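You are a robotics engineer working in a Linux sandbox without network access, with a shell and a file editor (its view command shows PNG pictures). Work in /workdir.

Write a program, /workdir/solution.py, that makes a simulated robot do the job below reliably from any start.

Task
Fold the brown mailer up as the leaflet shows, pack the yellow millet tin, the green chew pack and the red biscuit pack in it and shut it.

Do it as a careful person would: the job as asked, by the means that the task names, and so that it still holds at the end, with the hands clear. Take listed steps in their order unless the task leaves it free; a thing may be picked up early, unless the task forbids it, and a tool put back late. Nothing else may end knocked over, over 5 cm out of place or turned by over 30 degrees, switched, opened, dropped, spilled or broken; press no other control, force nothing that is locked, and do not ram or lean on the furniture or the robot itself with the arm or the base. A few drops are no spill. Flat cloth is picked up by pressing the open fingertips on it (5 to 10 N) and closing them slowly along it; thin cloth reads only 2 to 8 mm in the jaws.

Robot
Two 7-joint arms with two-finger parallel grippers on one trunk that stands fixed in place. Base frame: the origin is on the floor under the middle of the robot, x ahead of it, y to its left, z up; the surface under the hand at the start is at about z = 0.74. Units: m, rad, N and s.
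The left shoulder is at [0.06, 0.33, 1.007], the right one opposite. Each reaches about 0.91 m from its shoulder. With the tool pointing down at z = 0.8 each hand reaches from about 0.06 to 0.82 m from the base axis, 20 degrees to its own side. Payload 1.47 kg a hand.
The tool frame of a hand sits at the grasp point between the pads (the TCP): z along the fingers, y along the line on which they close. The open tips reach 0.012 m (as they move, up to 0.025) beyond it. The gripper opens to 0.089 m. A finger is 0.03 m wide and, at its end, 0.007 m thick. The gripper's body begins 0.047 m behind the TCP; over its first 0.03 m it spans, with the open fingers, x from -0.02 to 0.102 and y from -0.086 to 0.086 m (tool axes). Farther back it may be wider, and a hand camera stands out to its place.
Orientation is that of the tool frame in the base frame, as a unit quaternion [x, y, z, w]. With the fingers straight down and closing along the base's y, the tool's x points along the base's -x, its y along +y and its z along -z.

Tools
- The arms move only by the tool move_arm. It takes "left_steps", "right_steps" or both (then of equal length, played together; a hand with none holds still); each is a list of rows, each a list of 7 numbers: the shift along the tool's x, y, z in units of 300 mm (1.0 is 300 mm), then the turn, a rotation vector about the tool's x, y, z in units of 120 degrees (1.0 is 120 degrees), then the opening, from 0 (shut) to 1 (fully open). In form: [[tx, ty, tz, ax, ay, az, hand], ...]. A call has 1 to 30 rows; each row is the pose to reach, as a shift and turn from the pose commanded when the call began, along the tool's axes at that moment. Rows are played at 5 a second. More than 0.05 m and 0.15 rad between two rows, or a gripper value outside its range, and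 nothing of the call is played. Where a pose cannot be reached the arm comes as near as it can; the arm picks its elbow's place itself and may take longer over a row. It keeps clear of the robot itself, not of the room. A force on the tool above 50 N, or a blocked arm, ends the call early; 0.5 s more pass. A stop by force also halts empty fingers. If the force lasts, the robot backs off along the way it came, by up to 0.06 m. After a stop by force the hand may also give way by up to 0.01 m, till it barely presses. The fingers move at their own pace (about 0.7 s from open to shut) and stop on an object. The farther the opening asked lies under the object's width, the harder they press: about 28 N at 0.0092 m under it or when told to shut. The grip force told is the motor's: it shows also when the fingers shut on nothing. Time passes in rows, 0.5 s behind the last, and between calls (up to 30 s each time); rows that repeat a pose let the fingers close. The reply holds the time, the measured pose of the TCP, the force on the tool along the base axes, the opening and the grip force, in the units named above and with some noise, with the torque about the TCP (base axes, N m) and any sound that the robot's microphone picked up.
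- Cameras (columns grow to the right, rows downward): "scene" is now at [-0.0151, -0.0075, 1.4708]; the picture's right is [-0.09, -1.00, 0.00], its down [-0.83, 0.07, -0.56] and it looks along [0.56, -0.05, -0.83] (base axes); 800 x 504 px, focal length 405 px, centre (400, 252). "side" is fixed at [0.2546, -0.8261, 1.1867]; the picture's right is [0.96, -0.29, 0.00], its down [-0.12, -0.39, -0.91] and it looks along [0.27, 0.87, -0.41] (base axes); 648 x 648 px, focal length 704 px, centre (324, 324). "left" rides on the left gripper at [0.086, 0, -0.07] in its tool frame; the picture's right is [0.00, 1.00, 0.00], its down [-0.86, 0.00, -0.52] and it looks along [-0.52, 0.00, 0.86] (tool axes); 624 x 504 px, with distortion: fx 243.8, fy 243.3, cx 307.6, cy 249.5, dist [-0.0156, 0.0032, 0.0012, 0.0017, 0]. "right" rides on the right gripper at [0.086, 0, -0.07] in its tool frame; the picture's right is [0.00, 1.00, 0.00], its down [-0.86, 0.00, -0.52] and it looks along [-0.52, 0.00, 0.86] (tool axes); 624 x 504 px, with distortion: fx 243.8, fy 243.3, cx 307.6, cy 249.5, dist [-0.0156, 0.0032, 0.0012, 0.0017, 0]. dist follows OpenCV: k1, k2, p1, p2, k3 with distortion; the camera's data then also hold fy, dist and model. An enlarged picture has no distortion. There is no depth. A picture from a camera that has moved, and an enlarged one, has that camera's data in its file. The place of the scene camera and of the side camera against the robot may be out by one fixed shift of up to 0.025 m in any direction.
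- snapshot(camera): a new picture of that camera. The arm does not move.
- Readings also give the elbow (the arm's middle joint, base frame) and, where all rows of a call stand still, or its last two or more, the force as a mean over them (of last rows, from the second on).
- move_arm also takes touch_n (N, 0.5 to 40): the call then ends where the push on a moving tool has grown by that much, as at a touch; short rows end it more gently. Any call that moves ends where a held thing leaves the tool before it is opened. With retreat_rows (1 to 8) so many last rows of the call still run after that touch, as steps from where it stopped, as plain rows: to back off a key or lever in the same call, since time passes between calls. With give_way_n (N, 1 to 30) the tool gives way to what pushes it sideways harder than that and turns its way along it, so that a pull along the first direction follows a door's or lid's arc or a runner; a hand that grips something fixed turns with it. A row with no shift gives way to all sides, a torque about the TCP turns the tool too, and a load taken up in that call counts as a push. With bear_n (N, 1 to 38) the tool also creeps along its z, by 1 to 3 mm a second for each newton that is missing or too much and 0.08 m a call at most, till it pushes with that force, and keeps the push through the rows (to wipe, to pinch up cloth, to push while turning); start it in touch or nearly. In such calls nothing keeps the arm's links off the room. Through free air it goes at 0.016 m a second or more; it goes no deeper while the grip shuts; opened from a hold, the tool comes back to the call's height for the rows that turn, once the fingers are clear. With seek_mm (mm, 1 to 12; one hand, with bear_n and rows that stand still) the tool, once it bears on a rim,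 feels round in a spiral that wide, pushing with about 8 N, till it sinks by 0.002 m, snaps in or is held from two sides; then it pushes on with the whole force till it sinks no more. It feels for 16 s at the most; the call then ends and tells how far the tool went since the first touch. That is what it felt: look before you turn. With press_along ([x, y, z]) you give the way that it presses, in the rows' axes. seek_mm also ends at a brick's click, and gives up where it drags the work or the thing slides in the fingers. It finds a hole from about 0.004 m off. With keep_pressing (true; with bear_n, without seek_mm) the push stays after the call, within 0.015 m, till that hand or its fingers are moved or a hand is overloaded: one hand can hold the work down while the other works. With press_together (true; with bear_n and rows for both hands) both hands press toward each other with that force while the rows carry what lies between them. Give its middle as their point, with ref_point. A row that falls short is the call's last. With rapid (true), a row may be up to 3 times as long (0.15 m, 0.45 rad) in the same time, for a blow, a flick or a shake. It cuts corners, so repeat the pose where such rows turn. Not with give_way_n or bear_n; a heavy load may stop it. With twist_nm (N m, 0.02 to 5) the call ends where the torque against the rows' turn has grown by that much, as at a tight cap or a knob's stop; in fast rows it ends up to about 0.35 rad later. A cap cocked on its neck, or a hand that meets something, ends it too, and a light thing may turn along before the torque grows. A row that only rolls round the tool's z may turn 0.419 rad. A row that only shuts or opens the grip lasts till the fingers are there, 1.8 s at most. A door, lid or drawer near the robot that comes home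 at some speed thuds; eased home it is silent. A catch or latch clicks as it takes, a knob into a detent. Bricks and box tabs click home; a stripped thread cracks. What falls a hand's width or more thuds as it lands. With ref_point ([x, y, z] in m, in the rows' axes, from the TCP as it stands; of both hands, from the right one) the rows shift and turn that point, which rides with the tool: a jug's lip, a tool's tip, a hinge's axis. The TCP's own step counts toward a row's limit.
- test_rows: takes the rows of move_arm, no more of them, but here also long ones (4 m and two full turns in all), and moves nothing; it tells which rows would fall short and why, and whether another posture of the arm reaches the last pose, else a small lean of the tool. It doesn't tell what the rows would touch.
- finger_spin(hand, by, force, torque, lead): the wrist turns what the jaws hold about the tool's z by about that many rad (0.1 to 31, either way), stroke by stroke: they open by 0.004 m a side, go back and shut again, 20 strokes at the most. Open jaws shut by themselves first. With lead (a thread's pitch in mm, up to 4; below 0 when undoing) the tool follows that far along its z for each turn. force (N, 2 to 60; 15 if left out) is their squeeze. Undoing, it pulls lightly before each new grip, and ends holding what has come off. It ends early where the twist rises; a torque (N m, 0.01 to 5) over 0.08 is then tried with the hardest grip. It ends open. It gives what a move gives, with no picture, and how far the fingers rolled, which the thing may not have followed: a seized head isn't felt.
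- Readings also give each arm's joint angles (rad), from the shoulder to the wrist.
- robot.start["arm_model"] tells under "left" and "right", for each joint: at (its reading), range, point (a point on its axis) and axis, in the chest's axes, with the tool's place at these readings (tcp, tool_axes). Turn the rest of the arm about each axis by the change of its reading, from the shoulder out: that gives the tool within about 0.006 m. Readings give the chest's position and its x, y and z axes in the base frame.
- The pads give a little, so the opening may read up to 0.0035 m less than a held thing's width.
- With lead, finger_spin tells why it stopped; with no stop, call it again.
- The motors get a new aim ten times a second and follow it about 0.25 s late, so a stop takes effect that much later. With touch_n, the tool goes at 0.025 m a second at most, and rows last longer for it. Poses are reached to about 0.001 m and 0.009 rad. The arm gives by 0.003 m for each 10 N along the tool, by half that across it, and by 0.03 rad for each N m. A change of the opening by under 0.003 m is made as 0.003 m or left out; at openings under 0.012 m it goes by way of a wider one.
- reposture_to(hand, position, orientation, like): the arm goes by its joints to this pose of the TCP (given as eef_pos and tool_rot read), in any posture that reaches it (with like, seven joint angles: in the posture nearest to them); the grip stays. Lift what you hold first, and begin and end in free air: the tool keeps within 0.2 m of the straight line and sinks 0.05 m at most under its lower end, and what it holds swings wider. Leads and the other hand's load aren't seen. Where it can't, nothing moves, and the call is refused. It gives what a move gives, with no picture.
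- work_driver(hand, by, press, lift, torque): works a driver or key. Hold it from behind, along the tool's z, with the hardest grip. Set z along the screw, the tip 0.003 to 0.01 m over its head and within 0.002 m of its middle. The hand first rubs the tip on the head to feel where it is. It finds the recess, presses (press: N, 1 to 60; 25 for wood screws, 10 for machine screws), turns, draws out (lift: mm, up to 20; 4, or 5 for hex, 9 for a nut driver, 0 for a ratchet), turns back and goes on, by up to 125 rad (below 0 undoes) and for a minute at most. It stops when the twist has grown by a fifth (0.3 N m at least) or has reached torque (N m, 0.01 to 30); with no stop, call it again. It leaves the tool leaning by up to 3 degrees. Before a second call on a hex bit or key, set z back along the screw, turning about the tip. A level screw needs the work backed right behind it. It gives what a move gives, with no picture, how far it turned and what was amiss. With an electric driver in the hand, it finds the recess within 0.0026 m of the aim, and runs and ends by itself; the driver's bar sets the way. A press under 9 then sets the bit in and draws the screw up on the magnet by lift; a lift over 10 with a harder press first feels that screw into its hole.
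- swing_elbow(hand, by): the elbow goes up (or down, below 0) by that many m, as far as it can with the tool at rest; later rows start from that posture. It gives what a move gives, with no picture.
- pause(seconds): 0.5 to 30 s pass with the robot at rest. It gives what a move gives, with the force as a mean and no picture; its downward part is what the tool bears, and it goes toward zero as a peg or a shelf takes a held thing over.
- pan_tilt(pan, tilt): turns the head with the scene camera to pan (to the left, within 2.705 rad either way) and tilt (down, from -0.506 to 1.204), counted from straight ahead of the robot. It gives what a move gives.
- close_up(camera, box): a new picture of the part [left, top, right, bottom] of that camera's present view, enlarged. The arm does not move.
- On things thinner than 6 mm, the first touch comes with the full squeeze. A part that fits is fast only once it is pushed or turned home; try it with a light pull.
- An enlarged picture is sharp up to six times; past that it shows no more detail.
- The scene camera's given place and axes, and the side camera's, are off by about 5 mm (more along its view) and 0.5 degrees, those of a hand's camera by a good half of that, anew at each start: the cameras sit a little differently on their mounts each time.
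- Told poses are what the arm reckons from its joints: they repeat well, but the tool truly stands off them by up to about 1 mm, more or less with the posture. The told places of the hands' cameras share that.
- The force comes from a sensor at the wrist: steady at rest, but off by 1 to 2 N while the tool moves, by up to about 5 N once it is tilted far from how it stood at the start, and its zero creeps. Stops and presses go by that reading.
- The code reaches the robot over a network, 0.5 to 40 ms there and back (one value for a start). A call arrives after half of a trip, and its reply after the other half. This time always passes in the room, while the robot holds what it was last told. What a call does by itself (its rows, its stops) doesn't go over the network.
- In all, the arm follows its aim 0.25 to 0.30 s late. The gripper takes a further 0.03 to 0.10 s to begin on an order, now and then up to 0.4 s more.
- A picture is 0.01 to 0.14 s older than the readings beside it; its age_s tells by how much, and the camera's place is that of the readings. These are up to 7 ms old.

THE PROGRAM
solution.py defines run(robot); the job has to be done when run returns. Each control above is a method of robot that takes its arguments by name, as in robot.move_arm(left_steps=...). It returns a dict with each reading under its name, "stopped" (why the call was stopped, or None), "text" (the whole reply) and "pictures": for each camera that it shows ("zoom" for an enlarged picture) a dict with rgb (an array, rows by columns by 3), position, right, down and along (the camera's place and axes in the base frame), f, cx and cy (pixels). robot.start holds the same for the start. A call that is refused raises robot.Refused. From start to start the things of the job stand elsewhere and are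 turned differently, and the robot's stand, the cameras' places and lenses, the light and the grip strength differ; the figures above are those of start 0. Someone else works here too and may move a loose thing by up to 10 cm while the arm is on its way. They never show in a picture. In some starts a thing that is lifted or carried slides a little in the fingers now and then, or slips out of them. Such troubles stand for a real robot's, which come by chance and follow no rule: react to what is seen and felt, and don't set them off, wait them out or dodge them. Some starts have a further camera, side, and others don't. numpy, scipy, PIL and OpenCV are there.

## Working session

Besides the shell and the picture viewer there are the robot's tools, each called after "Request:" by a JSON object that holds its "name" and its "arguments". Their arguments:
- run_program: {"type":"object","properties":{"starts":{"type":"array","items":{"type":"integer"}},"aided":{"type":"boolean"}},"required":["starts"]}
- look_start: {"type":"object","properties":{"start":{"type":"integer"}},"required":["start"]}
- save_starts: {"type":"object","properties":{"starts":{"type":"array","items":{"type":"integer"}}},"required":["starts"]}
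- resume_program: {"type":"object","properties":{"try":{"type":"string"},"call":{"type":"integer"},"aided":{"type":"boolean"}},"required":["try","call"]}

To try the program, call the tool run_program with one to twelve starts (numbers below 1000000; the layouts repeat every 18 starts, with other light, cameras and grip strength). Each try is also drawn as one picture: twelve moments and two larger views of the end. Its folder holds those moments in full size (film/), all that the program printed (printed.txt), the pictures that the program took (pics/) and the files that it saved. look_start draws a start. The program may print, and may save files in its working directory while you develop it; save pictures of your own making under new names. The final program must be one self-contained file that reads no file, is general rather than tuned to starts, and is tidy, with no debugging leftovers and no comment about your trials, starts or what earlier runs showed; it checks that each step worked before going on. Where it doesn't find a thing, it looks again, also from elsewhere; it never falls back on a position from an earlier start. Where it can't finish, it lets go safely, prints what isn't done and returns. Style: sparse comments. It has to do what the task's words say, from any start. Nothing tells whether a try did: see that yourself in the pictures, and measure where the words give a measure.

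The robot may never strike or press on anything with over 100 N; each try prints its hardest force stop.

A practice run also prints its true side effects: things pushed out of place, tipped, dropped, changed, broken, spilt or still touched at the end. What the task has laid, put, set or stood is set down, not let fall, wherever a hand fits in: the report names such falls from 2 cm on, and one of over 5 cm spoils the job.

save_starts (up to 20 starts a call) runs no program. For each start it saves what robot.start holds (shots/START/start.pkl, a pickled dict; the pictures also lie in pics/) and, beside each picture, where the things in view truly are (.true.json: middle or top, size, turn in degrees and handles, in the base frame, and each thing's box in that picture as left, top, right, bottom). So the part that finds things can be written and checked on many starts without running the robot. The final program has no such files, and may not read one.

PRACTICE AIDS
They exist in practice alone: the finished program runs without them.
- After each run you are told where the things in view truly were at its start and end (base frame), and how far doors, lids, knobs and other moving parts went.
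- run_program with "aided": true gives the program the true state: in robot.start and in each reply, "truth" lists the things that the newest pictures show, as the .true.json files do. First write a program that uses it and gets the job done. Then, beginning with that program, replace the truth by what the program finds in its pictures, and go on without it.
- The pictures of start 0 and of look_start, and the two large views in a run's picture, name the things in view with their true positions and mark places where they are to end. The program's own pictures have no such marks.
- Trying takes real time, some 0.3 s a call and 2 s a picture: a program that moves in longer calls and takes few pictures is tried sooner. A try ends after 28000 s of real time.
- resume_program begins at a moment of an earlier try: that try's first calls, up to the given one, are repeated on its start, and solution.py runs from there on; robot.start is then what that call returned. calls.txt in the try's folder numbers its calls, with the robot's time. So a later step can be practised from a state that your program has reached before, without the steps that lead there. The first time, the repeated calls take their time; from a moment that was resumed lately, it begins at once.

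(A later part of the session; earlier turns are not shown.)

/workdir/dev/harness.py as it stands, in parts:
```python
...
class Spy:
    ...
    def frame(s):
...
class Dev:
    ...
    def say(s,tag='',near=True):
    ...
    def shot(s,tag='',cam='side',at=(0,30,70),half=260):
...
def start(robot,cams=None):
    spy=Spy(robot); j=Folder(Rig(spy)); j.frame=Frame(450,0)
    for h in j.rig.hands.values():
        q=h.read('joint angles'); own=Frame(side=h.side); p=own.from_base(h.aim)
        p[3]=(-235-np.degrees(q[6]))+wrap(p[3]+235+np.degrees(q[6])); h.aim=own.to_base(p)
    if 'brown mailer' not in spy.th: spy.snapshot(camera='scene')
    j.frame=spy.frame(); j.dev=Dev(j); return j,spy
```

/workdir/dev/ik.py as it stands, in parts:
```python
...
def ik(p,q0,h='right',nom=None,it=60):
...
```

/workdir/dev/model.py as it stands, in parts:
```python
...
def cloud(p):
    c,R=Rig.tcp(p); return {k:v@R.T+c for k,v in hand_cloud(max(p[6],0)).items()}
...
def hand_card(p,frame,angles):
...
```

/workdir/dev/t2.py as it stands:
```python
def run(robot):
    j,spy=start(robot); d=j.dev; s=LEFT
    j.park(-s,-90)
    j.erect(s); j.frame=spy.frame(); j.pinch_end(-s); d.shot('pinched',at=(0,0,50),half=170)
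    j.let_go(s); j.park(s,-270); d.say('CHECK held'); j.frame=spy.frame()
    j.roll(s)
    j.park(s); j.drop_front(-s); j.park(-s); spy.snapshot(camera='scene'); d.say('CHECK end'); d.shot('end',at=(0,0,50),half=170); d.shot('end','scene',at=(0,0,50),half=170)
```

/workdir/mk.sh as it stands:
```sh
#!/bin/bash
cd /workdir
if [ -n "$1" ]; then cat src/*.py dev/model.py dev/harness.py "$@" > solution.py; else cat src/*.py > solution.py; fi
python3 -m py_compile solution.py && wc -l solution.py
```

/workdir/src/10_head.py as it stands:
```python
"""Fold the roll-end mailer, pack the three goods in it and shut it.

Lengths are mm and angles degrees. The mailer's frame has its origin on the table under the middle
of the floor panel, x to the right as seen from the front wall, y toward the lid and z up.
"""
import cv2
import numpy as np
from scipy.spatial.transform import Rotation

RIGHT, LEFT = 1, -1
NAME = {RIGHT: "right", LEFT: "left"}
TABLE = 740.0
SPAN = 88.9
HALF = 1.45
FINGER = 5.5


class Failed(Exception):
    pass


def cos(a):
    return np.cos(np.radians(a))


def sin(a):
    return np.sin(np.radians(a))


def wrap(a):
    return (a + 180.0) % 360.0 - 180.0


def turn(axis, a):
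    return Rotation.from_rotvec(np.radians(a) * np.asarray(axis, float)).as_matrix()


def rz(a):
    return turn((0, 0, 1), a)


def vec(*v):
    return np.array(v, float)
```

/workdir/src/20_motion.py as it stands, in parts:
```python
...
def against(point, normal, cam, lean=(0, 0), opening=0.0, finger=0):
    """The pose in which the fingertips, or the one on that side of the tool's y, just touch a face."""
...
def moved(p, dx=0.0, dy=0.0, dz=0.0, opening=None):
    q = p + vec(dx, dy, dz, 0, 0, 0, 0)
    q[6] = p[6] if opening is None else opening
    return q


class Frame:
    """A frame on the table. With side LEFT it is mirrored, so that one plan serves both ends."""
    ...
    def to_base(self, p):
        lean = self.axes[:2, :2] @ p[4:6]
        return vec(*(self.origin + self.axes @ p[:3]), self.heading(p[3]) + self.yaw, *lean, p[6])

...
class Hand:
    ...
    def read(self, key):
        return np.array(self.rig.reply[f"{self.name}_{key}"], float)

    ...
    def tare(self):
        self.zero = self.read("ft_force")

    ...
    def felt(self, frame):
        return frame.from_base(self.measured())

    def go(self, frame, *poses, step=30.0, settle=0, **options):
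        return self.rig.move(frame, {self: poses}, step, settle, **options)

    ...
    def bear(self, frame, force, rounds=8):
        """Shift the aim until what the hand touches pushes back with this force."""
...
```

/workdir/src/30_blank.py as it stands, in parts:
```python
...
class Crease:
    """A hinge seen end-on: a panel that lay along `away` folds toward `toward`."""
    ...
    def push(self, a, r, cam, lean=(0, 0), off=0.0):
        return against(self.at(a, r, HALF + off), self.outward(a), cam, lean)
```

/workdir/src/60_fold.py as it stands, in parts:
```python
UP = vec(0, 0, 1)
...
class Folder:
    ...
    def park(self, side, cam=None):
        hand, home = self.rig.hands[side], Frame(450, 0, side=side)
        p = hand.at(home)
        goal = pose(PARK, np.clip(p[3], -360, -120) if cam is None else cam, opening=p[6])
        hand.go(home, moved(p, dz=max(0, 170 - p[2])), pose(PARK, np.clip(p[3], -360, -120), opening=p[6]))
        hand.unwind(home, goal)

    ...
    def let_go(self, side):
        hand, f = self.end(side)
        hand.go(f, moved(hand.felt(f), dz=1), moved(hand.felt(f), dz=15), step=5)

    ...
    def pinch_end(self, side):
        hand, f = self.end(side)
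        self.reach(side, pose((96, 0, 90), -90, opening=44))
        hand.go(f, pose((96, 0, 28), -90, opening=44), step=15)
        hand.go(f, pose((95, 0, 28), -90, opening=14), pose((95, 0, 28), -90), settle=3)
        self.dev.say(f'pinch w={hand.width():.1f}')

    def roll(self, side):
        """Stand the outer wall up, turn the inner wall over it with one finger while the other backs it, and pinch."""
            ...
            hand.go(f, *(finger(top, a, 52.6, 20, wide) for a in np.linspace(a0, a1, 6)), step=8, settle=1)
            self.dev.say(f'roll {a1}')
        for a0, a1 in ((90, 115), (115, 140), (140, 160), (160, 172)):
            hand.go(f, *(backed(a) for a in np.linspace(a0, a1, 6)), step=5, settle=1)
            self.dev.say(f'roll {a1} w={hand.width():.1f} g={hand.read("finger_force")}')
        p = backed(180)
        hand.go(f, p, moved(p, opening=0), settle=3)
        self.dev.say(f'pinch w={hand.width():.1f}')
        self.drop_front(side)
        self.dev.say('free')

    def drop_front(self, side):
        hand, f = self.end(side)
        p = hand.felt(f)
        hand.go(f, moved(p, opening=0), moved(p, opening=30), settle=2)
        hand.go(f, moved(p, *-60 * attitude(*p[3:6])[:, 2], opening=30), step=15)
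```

Request:
{"name": "resume_program", "arguments": {"try": "030_start0", "call": 212, "aided": true}}

```text
start 0: the program ran to its end; ended at 470 s after 43 calls; force stops 0; side effects: none; picture: runs/031_start0/film.png
truly, at the start (base frame, m): brown mailer middle [0.453, -0.07, 0.741], turned -69.0 degrees; yellow millet tin middle [0.6, 0.274, 0.748], turned 97.0 degrees; brown mailer inside top [0.457, -0.068, 0.743], turned -69.0 degrees; green chew pack middle [0.386, -0.354, 0.748], turned 30.0 degrees; red biscuit pack middle [0.571, -0.404, 0.748], turned -151.0 degrees; brown mailer left wall top middle [0.393, 0.087, 0.741], turned to 0.0 degrees (shut 90.0, open 0.0); brown mailer left inner wall middle [0.38, 0.12, 0.741], turned to 0.0 degrees (shut 90.0, open 0.0); brown mailer left outer wall middle [0.406, 0.053, 0.741], turned to -0.0 degrees (shut 90.0, open 0.0); brown mailer right front ear middle [0.414, -0.213, 0.741], turned to -0.0 degrees (shut 90.0, open 0.0); brown mailer left front ear middle [0.328, 0.011, 0.741], turned to -0.0 degrees (shut 90.0, open 0.0); brown mailer left back ear middle [0.493, 0.074, 0.741], turned to 0.0 degrees (shut 90.0, open 0.0); brown mailer right outer wall middle [0.501, -0.192, 0.741], turned to -0.0 degrees (shut 90.0, open 0.0); brown mailer right wall top middle [0.514, -0.226, 0.741], turned to 0.0 degrees (shut 90.0, open 0.0); brown mailer right inner wall middle [0.527, -0.26, 0.741], turned to 0.0 degrees (shut 90.0, open 0.0); brown mailer front wall middle [0.37, -0.102, 0.741], turned to 0.0 degrees (shut 90.0, open 0.0); brown mailer left lid wing middle [0.579, 0.098, 0.741], turned to 0.0 degrees (shut 90.0, open 0.0)
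truly, at the end (base frame, m): brown mailer middle [0.477, -0.008, 0.741], turned -87.0 degrees; yellow millet tin middle [0.6, 0.274, 0.748], turned 97.0 degrees; brown mailer inside top [0.481, -0.008, 0.743], turned -87.0 degrees; green chew pack middle [0.386, -0.354, 0.748], turned 30.0 degrees; red biscuit pack middle [0.571, -0.404, 0.748], turned -151.0 degrees; brown mailer left wall top middle [0.472, 0.087, 0.808], turned to 89.4 degrees (shut 90.0, open 0.0); brown mailer right lid wing middle [0.528, -0.115, 0.862], turned to 25.6 degrees (shut 90.0, open 0.0); brown mailer left lid wing middle [0.526, 0.106, 0.863], turned to -1.3 degrees (shut 90.0, open 0.0); brown mailer right back ear middle [0.515, -0.108, 0.773], turned to 73.8 degrees (shut 90.0, open 0.0); brown mailer right front ear middle [0.45, -0.11, 0.774], turned to 78.6 degrees (shut 90.0, open 0.0); brown mailer left inner wall middle [0.472, 0.083, 0.775], turned to 90.0 degrees (shut 90.0, open 0.0); brown mailer left outer wall middle [0.472, 0.09, 0.775], turned to 89.6 degrees (shut 90.0, open 0.0); brown mailer left front ear middle [0.439, 0.085, 0.774], turned to 89.5 degrees (shut 90.0, open 0.0); brown mailer left back ear middle [0.503, 0.088, 0.773], turned to 89.5 degrees (shut 90.0, open 0.0); brown mailer right outer wall middle [0.485, -0.14, 0.742], turned to 0.6 degrees (shut 90.0, open 0.0); brown mailer right wall top middle [0.487, -0.176, 0.742], turned to 0.2 degrees (shut 90.0, open 0.0)
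truly, parts that move: brown mailer left wall top turns from 90 (shut) to 0 (open) degrees: 0 at the start, -0.5 to 89.6 on the way, 89.4 at the end; brown mailer left inner wall turns from 90 (shut) to 0 (open) degrees: 0 at the start, 0 to 109.6 on the way, 90 at the end; brown mailer left outer wall turns from 90 (shut) to 0 (open) degrees: -0 at the start, -0 to 90.4 on the way, 89.6 at the end; brown mailer right front ear turns from 90 (shut) to 0 (open) degrees: -0 at the start, -0 to 90.2 on the way, 78.6 at the end; brown mailer left front ear turns from 90 (shut) to 0 (open) degrees: -0 at the start, -0 to 90 on the way, 89.5 at the end; brown mailer left back ear turns from 90 (shut) to 0 (open) degrees: 0 at the start, 0 to 90.1 on the way, 89.5 at the end; brown mailer right outer wall turns from 90 (shut) to 0 (open) degrees: -0 at the start, -0 to 1.4 on the way, 0.6 at the end; brown mailer right wall top turns from 90 (shut) to 0 (open) degrees: 0 at the start, 0 to 0.2 on the way, 0.2 at the end
#6 press 8 z=70.7 d[ 0.  -0.3]/-0.0 Rwing=34 Lwing=-1 Ltop=73 RfE=79 RbE=74 Louter=90 Linner=106 LfE=90 LbE=90 lid=-1 front=83 back=83 Fl[-0.1 -0.7  6.7]
  >>#9 heard: click, click
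#9 press 16 z=69.3 d[0. 0.]/0.1 Ltop=83 Linner=97 front=87 back=87 Fl[-1.2 -1.2 14.9]
#11 press 28 z=68.6 d[0. 0.]/0.1 Ltop=89 Linner=91 Fl[-1.4 -1.2 26.4]
#16 press 3 z=69.7 d[-1.  -1.3]/0.3 tilt1 back=88 Fr[0.1 0.9 0.3] Fl[1.  0.9 3.5]
#20 ear [101.3  22.1  61.7] d[-2.  -0.9]/0.0 Rwing=28 Fl[0.5 0.1 3.4] !r:link-Rwing0,body-Rwing0
#21 ear [100.9  20.8  59.6] d[-2.  -0.9]/0.0  Fl[0.7 0.1 3.6] !r:link-Rwing0,body-Rwing0
#22 ear [100.7  19.8  58.7] d[-2.  -0.9]/0.0  Fr[ 0.8 -1.6  4.4] Fl[0.6 0.2 3.3] !r:link-Rwing1,body-Rwing0
#23 ear [100.6  19.3  58.1] d[-2.  -0.9]/0.0  Fr[ 0.1 -1.6  6.5] Fl[0.7 0.4 3.2] !r:link-Rwing2,body-Rwing0
#24 ear [100.5  18.4  57.6] d[-2.  -0.9]/0.0 Rwing=26 Fr[ 0.7 -3.1 10.7] Fl[0.8 0.6 3.1] !r:link-Rwing4,body-Rwing2
#25 ear [100.5  17.8  56.9] d[-2.  -0.9]/0.0 Rwing=25 Fr[ 1.  -5.3 14.4] Fl[0.9 0.7 2.9] !r:link-Rwing5,body-Rwing3
#26 ear [100.5  17.5  56.6] d[-2.  -0.9]/0.0  Fr[ 1.5 -4.9 17.3] Fl[0.9 0.9 3. ] !r:link-Rwing6,body-Rwing4
#29 press 8 z=69.4 d[-2.  -0.9]/0.0  Fr[ 1.5 -4.6 17.2] Fl[-0.6 -1.   8. ] !r:link-Rwing6,body-Rwing3
#32 press 16 z=68.9 d[-2.  -0.9]/0.0  Fr[ 1.3 -3.9 16.6] Fl[-1.1 -0.7 15.6] !r:link-Rwing6,body-Rwing3
#35 press 28 z=68.6 d[-2.  -0.9]/0.0  Fr[ 1.2 -3.3 16. ] Fl[-1.6 -1.7 27.8] !r:link-Rwing6,body-Rwing3
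#41 press 3 z=69.1 d[-2.  -0.6]/0.3 Linner=90 Fr[ 1.2 -3.8 16.5] Fl[-0.4 -0.3  3.9] !r:link-Rwing6,body-Rwing4
#43 CHECK d[-2.  -0.6]/0.3 Rwing=26 Ltop=89 RfE=79 RbE=74 Louter=90 Linner=90 LfE=90 LbE=90 front=88 back=88 !r:link-Rwing7,body-Rwing5
```

```bash
cd /workdir
cat > dev/clr.py <<'E'
exec(open('/workdir/dev/ik.py').read().split("if __name__")[0])
F=Frame(480,0)
def clear(p,ang,skip=()):
    b=F.to_base(p); c={k:v for k,v in hand_card(b,F,ang).items() if not (k[0]=='tip' and k[1] in skip)}
    z=min(v[:,2].min()-743 for k,v in cloud(b).items() if k!='tip')
    m=min(c.items(),key=lambda t:t[1]) if c else (None,20)
    return m,round(z)
if __name__=='__main__':
  for sense,name in ((1,'back ear'),(-1,'front ear')):
    for lean,r,h,fr in ((55,38,36,12),(62,38,42,0),(65,38,44,0),(65,38,44,10),(70,38,48,0),(70,38,48,10)):
        out=[]
        for a in (-25,30,60,90,120,150):
            worst=((None,99),99)
            for wall in ((70,92) if a<=90 else (62,80,92)):
                plan=80
                c=Crease((95,sense*(56.3+h*cos(plan)),HALF+h*sin(plan)),(1,0,0),(0,-sense*sin(plan),cos(plan)))
                p=c.push(a,r,-270,(lean,-sense*np.interp(a,(60,150),(0,fr))))
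                ang={'back':wall if sense>0 else 75,'front':80 if sense>0 else wall,(name,1):max(a,0)}
                if sense<0: ang['back ear',1]=80
                m,z=clear(p,ang,[(name,1)])
                if m[1]<worst[0][1]: worst=(m,z)
            out.append(f"{a}:{worst[0][1]:.0f}"+(f"({worst[0][0][0]}-{worst[0][0][1] if isinstance(worst[0][0][1],str) else worst[0][0][1][0]})" if worst[0][1]<8 else '')+f" z{worst[1]}")
        print(name,lean,r,h,fr,' | '.join(out))
E
python3 dev/clr.py
```

```text
back ear 55 38 36 12 -25:0(link-wing) z21 | 30:12 z27 | 60:8 z31 | 90:5(body-wing) z32 | 120:11 z32 | 150:0(cam-wing) z30
back ear 62 38 42 0 -25:8 z17 | 30:20 z23 | 60:12 z27 | 90:0(body-wing) z29 | 120:0(body-wing) z29 | 150:0(cam-wing) z28
back ear 65 38 44 0 -25:12 z15 | 30:20 z21 | 60:15 z25 | 90:0(body-wing) z26 | 120:0(body-wing) z26 | 150:0(body-wing) z25
back ear 65 38 44 10 -25:12 z15 | 30:20 z21 | 60:15 z25 | 90:4(body-wing) z26 | 120:7(body-wing) z26 | 150:4(tip-back) z24
back ear 70 38 48 0 -25:18 z12 | 30:18 z18 | 60:18 z22 | 90:3(body-wing) z23 | 120:0(body-wing) z23 | 150:0(body-wing) z22
back ear 70 38 48 10 -25:18 z12 | 30:18 z18 | 60:18 z22 | 90:5(body-wing) z23 | 120:6(body-wing) z23 | 150:3(tip-back) z21
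front ear 55 38 36 12 -25:14 z21 | 30:20 z27 | 60:20 z31 | 90:13 z32 | 120:9 z32 | 150:0(cam-wing) z30
front ear 62 38 42 0 -25:17 z17 | 30:20 z23 | 60:20 z27 | 90:12 z29 | 120:12 z29 | 150:5(tip-front) z28
front ear 65 38 44 0 -25:18 z15 | 30:20 z21 | 60:20 z25 | 90:11 z26 | 120:11 z26 | 150:5(tip-front) z25
front ear 65 38 44 10 -25:18 z15 | 30:20 z21 | 60:20 z25 | 90:12 z26 | 120:11 z26 | 150:4(tip-front) z24
front ear 70 38 48 0 -25:18 z12 | 30:18 z18 | 60:20 z22 | 90:11 z23 | 120:10 z23 | 150:4(tip-front) z22
front ear 70 38 48 10 -25:18 z12 | 30:18 z18 | 60:20 z22 | 90:11 z23 | 120:10 z23 | 150:3(tip-front) z21
```

```bash
cd /workdir; python3 - <<'E'
s=open('src/60_fold.py').read()
s=s.replace('''        self.drop_front(side)
        self.dev.say('free')

''','''        self.drop_front(side)
        self.dev.say('free')
        spot = against((93, -6, 70), UP, -270, (0, -28))
        hand.go(f, moved(spot, dz=14), settle=3)
        hand.tare()
        hand.go(f, moved(spot, dz=-1), step=4, settle=1)
        for force in (12, 24):
            hand.bear(f, force * UP)
            self.dev.say(f'seat z={hand.felt(f)[2] - spot[2] + 70:.1f}')
        self.let_go(side)

''')
open('src/60_fold.py','w').write(s)
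open('dev/t2.py','w').write('''def run(robot):
    j,spy=start(robot); d=j.dev; s=RIGHT
    j.park(s,-270); j.park(-s,-90)
    j.pinch_end(-s); j.frame=spy.frame()
    j.roll(s)
    j.park(s); j.drop_front(-s); j.park(-s); spy.snapshot(camera='scene'); d.say('CHECK end'); d.shot('end',at=(0,0,90),half=200); d.shot('end','scene',at=(0,0,90),half=220)
''')
E
./mk.sh dev/t2.py; tail -1 runs/031_start0/calls.txt
```

```text
678 solution.py
255 469.8 s move_arm
```

Request:
{"name": "resume_program", "arguments": {"try": "031_start0", "call": 255, "aided": true}}

```text
start 0: the program ran to its end; ended at 546 s after 40 calls; force stops 0; side effects: none; picture: runs/032_start0/film.png
truly, at the start (base frame, m): brown mailer middle [0.453, -0.07, 0.741], turned -69.0 degrees; yellow millet tin middle [0.6, 0.274, 0.748], turned 97.0 degrees; brown mailer inside top [0.457, -0.068, 0.743], turned -69.0 degrees; green chew pack middle [0.386, -0.354, 0.748], turned 30.0 degrees; red biscuit pack middle [0.571, -0.404, 0.748], turned -151.0 degrees; brown mailer left wall top middle [0.393, 0.087, 0.741], turned to 0.0 degrees (shut 90.0, open 0.0); brown mailer left inner wall middle [0.38, 0.12, 0.741], turned to 0.0 degrees (shut 90.0, open 0.0); brown mailer left outer wall middle [0.406, 0.053, 0.741], turned to -0.0 degrees (shut 90.0, open 0.0); brown mailer right front ear middle [0.414, -0.213, 0.741], turned to -0.0 degrees (shut 90.0, open 0.0); brown mailer left front ear middle [0.328, 0.011, 0.741], turned to -0.0 degrees (shut 90.0, open 0.0); brown mailer left back ear middle [0.493, 0.074, 0.741], turned to 0.0 degrees (shut 90.0, open 0.0); brown mailer right outer wall middle [0.501, -0.192, 0.741], turned to -0.0 degrees (shut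 90.0, open 0.0); brown mailer right wall top middle [0.514, -0.226, 0.741], turned to 0.0 degrees (shut 90.0, open 0.0); brown mailer right inner wall middle [0.527, -0.26, 0.741], turned to 0.0 degrees (shut 90.0, open 0.0); brown mailer front wall middle [0.37, -0.102, 0.741], turned to 0.0 degrees (shut 90.0, open 0.0); brown mailer left lid wing middle [0.579, 0.098, 0.741], turned to 0.0 degrees (shut 90.0, open 0.0)
truly, at the end (base frame, m): brown mailer middle [0.482, -0.008, 0.741], turned -87.0 degrees; yellow millet tin middle [0.6, 0.274, 0.748], turned 97.0 degrees; brown mailer inside top [0.486, -0.008, 0.743], turned -87.0 degrees; green chew pack middle [0.386, -0.354, 0.748], turned 30.0 degrees; red biscuit pack middle [0.571, -0.404, 0.748], turned -151.0 degrees; brown mailer right lid wing middle [0.527, -0.097, 0.864], turned to 81.2 degrees (shut 90.0, open 0.0); brown mailer left lid wing middle [0.54, 0.106, 0.862], turned to -1.2 degrees (shut 90.0, open 0.0); brown mailer right wall top middle [0.489, -0.135, 0.803], turned to 68.5 degrees (shut 90.0, open 0.0); brown mailer right inner wall middle [0.487, -0.101, 0.81], turned to 40.5 degrees (shut 90.0, open 0.0); brown mailer left wall top middle [0.477, 0.087, 0.808], turned to 87.8 degrees (shut 90.0, open 0.0); brown mailer right outer wall middle [0.488, -0.122, 0.771], turned to 62.4 degrees (shut 90.0, open 0.0); brown mailer right front ear middle [0.455, -0.107, 0.774], turned to 86.4 degrees (shut 90.0, open 0.0); brown mailer tuck flap middle [0.553, -0.004, 0.946], turned to -0.0 degrees (shut 90.0, open 0.0); brown mailer left outer wall middle [0.476, 0.09, 0.775], turned to 89.6 degrees (shut 90.0, open 0.0); brown mailer right back ear middle [0.52, -0.103, 0.774], turned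 to 86.1 degrees (shut 90.0, open 0.0); brown mailer left front ear middle [0.444, 0.085, 0.774], turned to 89.5 degrees (shut 90.0, open 0.0)
truly, parts that move: brown mailer left wall top turns from 90 (shut) to 0 (open) degrees: 0 at the start, 0 to 89.6 on the way, 87.8 at the end; brown mailer left inner wall turns from 90 (shut) to 0 (open) degrees: 0 at the start, 0 to 107.8 on the way, 91.5 at the end; brown mailer left outer wall turns from 90 (shut) to 0 (open) degrees: -0 at the start, -0 to 90.4 on the way, 89.6 at the end; brown mailer right front ear turns from 90 (shut) to 0 (open) degrees: -0 at the start, -0 to 90 on the way, 86.4 at the end; brown mailer left front ear turns from 90 (shut) to 0 (open) degrees: -0 at the start, -0 to 89.5 on the way, 89.5 at the end; brown mailer left back ear turns from 90 (shut) to 0 (open) degrees: 0 at the start, 0 to 90 on the way, 89.5 at the end; brown mailer right outer wall turns from 90 (shut) to 0 (open) degrees: -0 at the start, -0 to 90.4 on the way, 62.4 at the end; brown mailer right wall top turns from 90 (shut) to 0 (open) degrees: 0 at the start, 0 to 99.4 on the way, 68.5 at the end
ter5,link-Ltop6,link-Linner6
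#9 lifted d[1.8 0.2]/0.1 tilt4  !l:body-lid0,body-flap7,body-Lwing0
#10 under d[1.6 0.2]/0.2 tilt4 Router=3 Rtop=2 Rinner=1 !l:body-lid0,body-flap7,body-Lwing0
#11 down d[0.6 1. ]/0.2 tilt1 Router=9 Rtop=7 Rinner=6 Fl[-0.7 -0.3  2.6] !l:body-lid2,body-flap4,body-Lwing2,link-Louter6,link-Ltop6,link-Linner5
#12 outer 30 d[1.  0.4]/-0.1 tilt1 RbE=76 Router=22 Rtop=14 back=87 Rinner=12 Fr[ 1.3  0.6 -0.6] Fl[-1.1  0.1  3.7] !l:link-Louter6,link-Ltop5,link-Linner4
#13 outer 60 d[1.  0.4]/-0.1 Router=53 Rtop=16 back=86 Rinner=8 Fl[-0.3  0.   3.3] !l:link-Louter6,link-Ltop6,link-Linner5
#14 outer 90 d[0. 1.]/0.1 Rwing=86 RbE=88 RfE=88 Router=81 Rtop=14 Rinner=7 Fr[ 2.3 -0.1  0.9] Fl[-1.5 -0.3  4.1] !l:link-Louter6,link-Ltop6,link-Linner5
#15 roll 45 d[-1.   0.4]/0.1 Rwing=143 RbE=90 RfE=90 Router=90 Rtop=17 Rinner=9 Fr[ 2.8 -0.1  3.6] Fl[-2.6 -0.4  6. ] !l:link-Louter5,link-Ltop6,link-Linner6
#16 roll 90 d[-1.   0.4]/0.1 Rwing=102 Rtop=70 Rinner=11 Fr[ 4.1 -0.7  2.5] Fl[-2.6  2.1  1.9] !l:link-Louter5,link-Ltop6,link-Linner6
#17 roll 115 w=51.7 g=1.6 d[-1.   0.7]/0.4 Rwing=84 Rtop=99 Rinner=15 Fr[ 2.6 -0.9  5.1] Fl[-3.7 -2.1  5.4] !l:link-Louter6,link-Ltop6,link-Linner5
#18 roll 140 w=38.8 g=1.6 d[-0.7  0.7]/0.4 Rinner=36 Fr[0.6 0.4 3.1] Fl[-2.2 -0.5  3.8] !r:cam-Rwing0 !l:link-Louter5,link-Ltop6,link-Linner6
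  >>#19 stopped in row 7 (right hand): the held thing left the tool; the commanded pose is now the measured one
#19 roll 160 w=25.1 g=1.9 d[-0.  0.]/0.1 Rinner=58 Fr[ 0.1 -1.2  0.8] Fl[-0.   1.2 -0.1] !r:cam-Rwing0,link-Router6,link-Rtop8 !l:link-Louter5,link-Ltop6,link-Linner5
#20 roll 172 w=23.2 g=15.4 d[1. 1.]/0.7 Rtop=98 Rinner=62 Fr[-3.  -1.6  6.6] Fl[ 2.   1.  -1.4] !r:cam-Rwing0,link-Router4,link-Rtop6 !l:link-Louter5,link-Ltop6,link-Linner5
#21 pinch w=22.0 d[1.  1.3]/0.7 Router=89 Rtop=96 Rinner=67 Fr[-4.4 -1.9  8.5] Fl[ 3.   0.4 -1.8] !r:cam-Rwing0,link-Router5,link-Rtop6 !l:link-Louter5,link-Ltop6,link-Linner5
#23 free d[-0.   0.3]/0.1 Rwing=82 RbE=87 RfE=88 Router=73 Rtop=66 Rinner=38 !l:link-Louter6,link-Ltop6,link-Linner5
#27 seat z=67.6 d[-0.   0.3]/0.1 Router=68 Rtop=72 Rinner=41 Fr[ 1.2 -0.2 11.7] Fl[-0.3  0.8  0.2] !aa19 !l:link-Louter5,link-Ltop6,link-Linner5
#29 seat z=67.5 d[-0.   0.3]/0.1  Fr[ 1.1 -0.4 22.8] Fl[-0.5  0.6 -0.9] !aa21 !l:link-Louter5,link-Ltop6,link-Linner5
#37 CHECK end d[0.3 0.7]/0.4 Ltop=88 Rwing=81 RbE=86 RfE=86 Linner=92 Louter=90 LbE=90 Router=62 Rtop=68 lid=-2 front=88 back=87 Rinner=40
```

```bash
cd /workdir
python3 - <<'E'
import json,glob,numpy as np
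for i in range(18):
    th={}
    for f in sorted(glob.glob(f'shots/{i}/pics/*.true.json')):
        for t in json.load(open(f))['things']: th[t['name']]=t
    s=''
    for n in ('brown mailer','yellow millet tin','green chew pack','red biscuit pack'):
        t=th.get(n); s+=f"{n.split()[1][:4]} ({t['centre'][0]*1000:.0f},{t['centre'][1]*1000:.0f}) {t['yaw']:.0f} | " if t else n+' - | '
    print(i,s,[n for n in th if 'mailer' not in n and n.split()[0] not in('yellow','green','red')], len(glob.glob(f'shots/{i}/pics/*.png')))
E
cat dev/tops.py dev/rect.py; ls pics | head -30
```

```text
0 mail (453,-70) -69 | mill (600,274) 97 | chew (386,-354) 30 | bisc (571,-404) -151 |  [] 4
1 mail (512,-81) -59 | mill (528,185) 78 | chew (645,-358) 148 | bisc (742,-332) -37 |  [] 4
2 mail (560,-95) -96 | mill (591,289) 29 | chew (502,-398) -148 | bisc (663,-316) -102 |  [] 4
3 mail (443,41) -84 | mill (595,308) -132 | chew (476,-309) 0 | bisc (684,-163) -49 |  [] 4
4 mail (493,5) -80 | mill (658,289) -5 | chew (630,-179) 116 | bisc (618,-366) -173 |  [] 4
5 mail (557,-12) -50 | mill (484,370) 56 | chew (596,-335) 160 | bisc (744,-271) 94 |  [] 4
6 mail (512,-150) -119 | mill (728,50) -129 | chew (380,-453) 158 | bisc (556,-489) 130 |  [] 4
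7 mail (515,-6) -66 | mill (573,291) -142 | chew (472,-360) 119 | bisc (747,-187) 3 |  [] 4
8 mail (523,60) -113 | mill (472,360) -4 | chew (633,-251) -168 | bisc (712,-283) -92 |  [] 4
9 mail (621,-60) 107 | mill (528,264) -130 | chew (514,-427) -33 | bisc (630,-379) 61 |  [] 4
10 mail (442,-78) -70 | mill (678,356) 87 | chew (648,-248) 0 | bisc (603,-378) 39 |  [] 4
11 mail (440,8) -55 | mill (463,267) 148 | chew (627,-217) 3 | bisc (607,-368) -84 |  [] 4
12 mail (462,97) -92 | mill (645,334) 94 | chew (524,-310) -95 | bisc (674,-143) -121 |  [] 4
13 mail (467,-120) -88 | mill (666,159) 112 | chew (511,-449) 156 | bisc (633,-320) -28 |  [] 4
14 mail (541,49) -20 | mill (503,408) 16 | chew (591,-259) 139 | bisc (686,-194) 99 |  [] 4
15 mail (422,-68) -81 | mill (531,177) -142 | chew (317,-425) 71 | bisc (643,-360) -33 |  [] 4
16 mail (572,4) -102 | mill (634,356) -116 | chew (595,-295) -119 | bisc (776,-224) 151 |  [] 4
17 mail (478,13) -70 | mill (515,312) 160 | chew (419,-412) -164 | bisc (619,-319) 104 |  [] 4
import pickle,numpy as np,cv2
from PIL import Image
ims=[]
for s in range(18):
    c=pickle.load(open(f'shots/{s}/start.pkl','rb'))['pictures']['scene']
    S=300; ys=np.arange(0.65,-0.65,-1/S); xs=np.arange(1.1,0.2,-1/S); Y,X=np.meshgrid(ys,xs)
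    P=np.stack([X,Y,0*X+0.74],-1)-c['position']; z=P@c['along']
    o=cv2.remap(c['rgb'],(c['cx']+c['f']*(P@c['right'])/z).astype('f4'),(c['cy']+c['f']*(P@c['down'])/z).astype('f4'),cv2.INTER_LINEAR)
    for x in np.arange(0.3,1.05,0.1):
        for y in np.arange(-0.6,0.61,0.1): cv2.circle(o,(int((0.65-y)*S),int((1.1-x)*S)),2 if abs(y)<.01 and abs(x-.5)<.01 else 1,(0,0,255),-1)
    cv2.putText(o,str(s),(5,20),0,0.7,(255,255,0),2); ims.append(o)
Image.fromarray(np.vstack([np.hstack((ims+[0*o]*2)[i*5:i*5+5]) for i in range(4)])).save('pics/tops.png')
import json,cv2,numpy as np
from PIL import Image
c=json.load(open('runs/003_start0/pics/002_zoom.json')); im=np.array(Image.open('runs/003_start0/pics/002_zoom.png').convert('RGB'))
a=np.radians(-69.0); S=2.5
xs=np.arange(-260,260,1/S); ys=np.arange(310,-140,-1/S)
X,Y=np.meshgrid(xs/1000,ys/1000)
P=np.stack([0.453+np.cos(a)*X-np.sin(a)*Y,-0.070+np.sin(a)*X+np.cos(a)*Y,0*X+0.743],-1)-c['position']
z=P@c['along']; u=c['cx']+c['f']*(P@c['right'])/z; v=c['cy']+c['f']*(P@c['down'])/z
o=cv2.remap(im,u.astype('f4'),v.astype('f4'),cv2.INTER_CUBIC)
o=np.clip(o*1.4,0,255).astype('u1')
for x in range(-250,260,50):
    for y in range(-100,310,50):
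        p=(int((x+260)*S),int((310-y)*S)); cv2.drawMarker(o,p,(0,0,255),cv2.MARKER_CROSS,8)
        if x==0 or y==0: cv2.putText(o,f'{x},{y}',(p[0]+3,p[1]-3),0,0.4,(0,0,255))
Image.fromarray(o).save('pics/rect.png')
a.png
m.png
m2.png
rect.png
sheet0.png
sheet1.png
sil.png
tops.png
```

```bash
cd /workdir && ls && wc -l src/* dev/*
```

```text
__pycache__
dev
geo.py
mk.sh
out.sh
pics
runs
shots
solution.py
src
start0
summ.py
   44 src/10_head.py
  172 src/20_motion.py
   61 src/30_blank.py
  240 src/60_fold.py
   23 dev/clr.py
   21 dev/e1.py
   17 dev/e2.py
   20 dev/e3.py
   27 dev/e4.py
   31 dev/e5.py
   34 dev/e6.py
   14 dev/e7.py
   87 dev/harness.py
   45 dev/ik.py
    6 dev/ik2.py
   82 dev/lib0.py
   68 dev/model.py
   11 dev/mont.py
   15 dev/rect.py
   18 dev/sil.py
   13 dev/t1.py
    6 dev/t2.py
   13 dev/t3.py
   12 dev/tops.py
 1080 total
```

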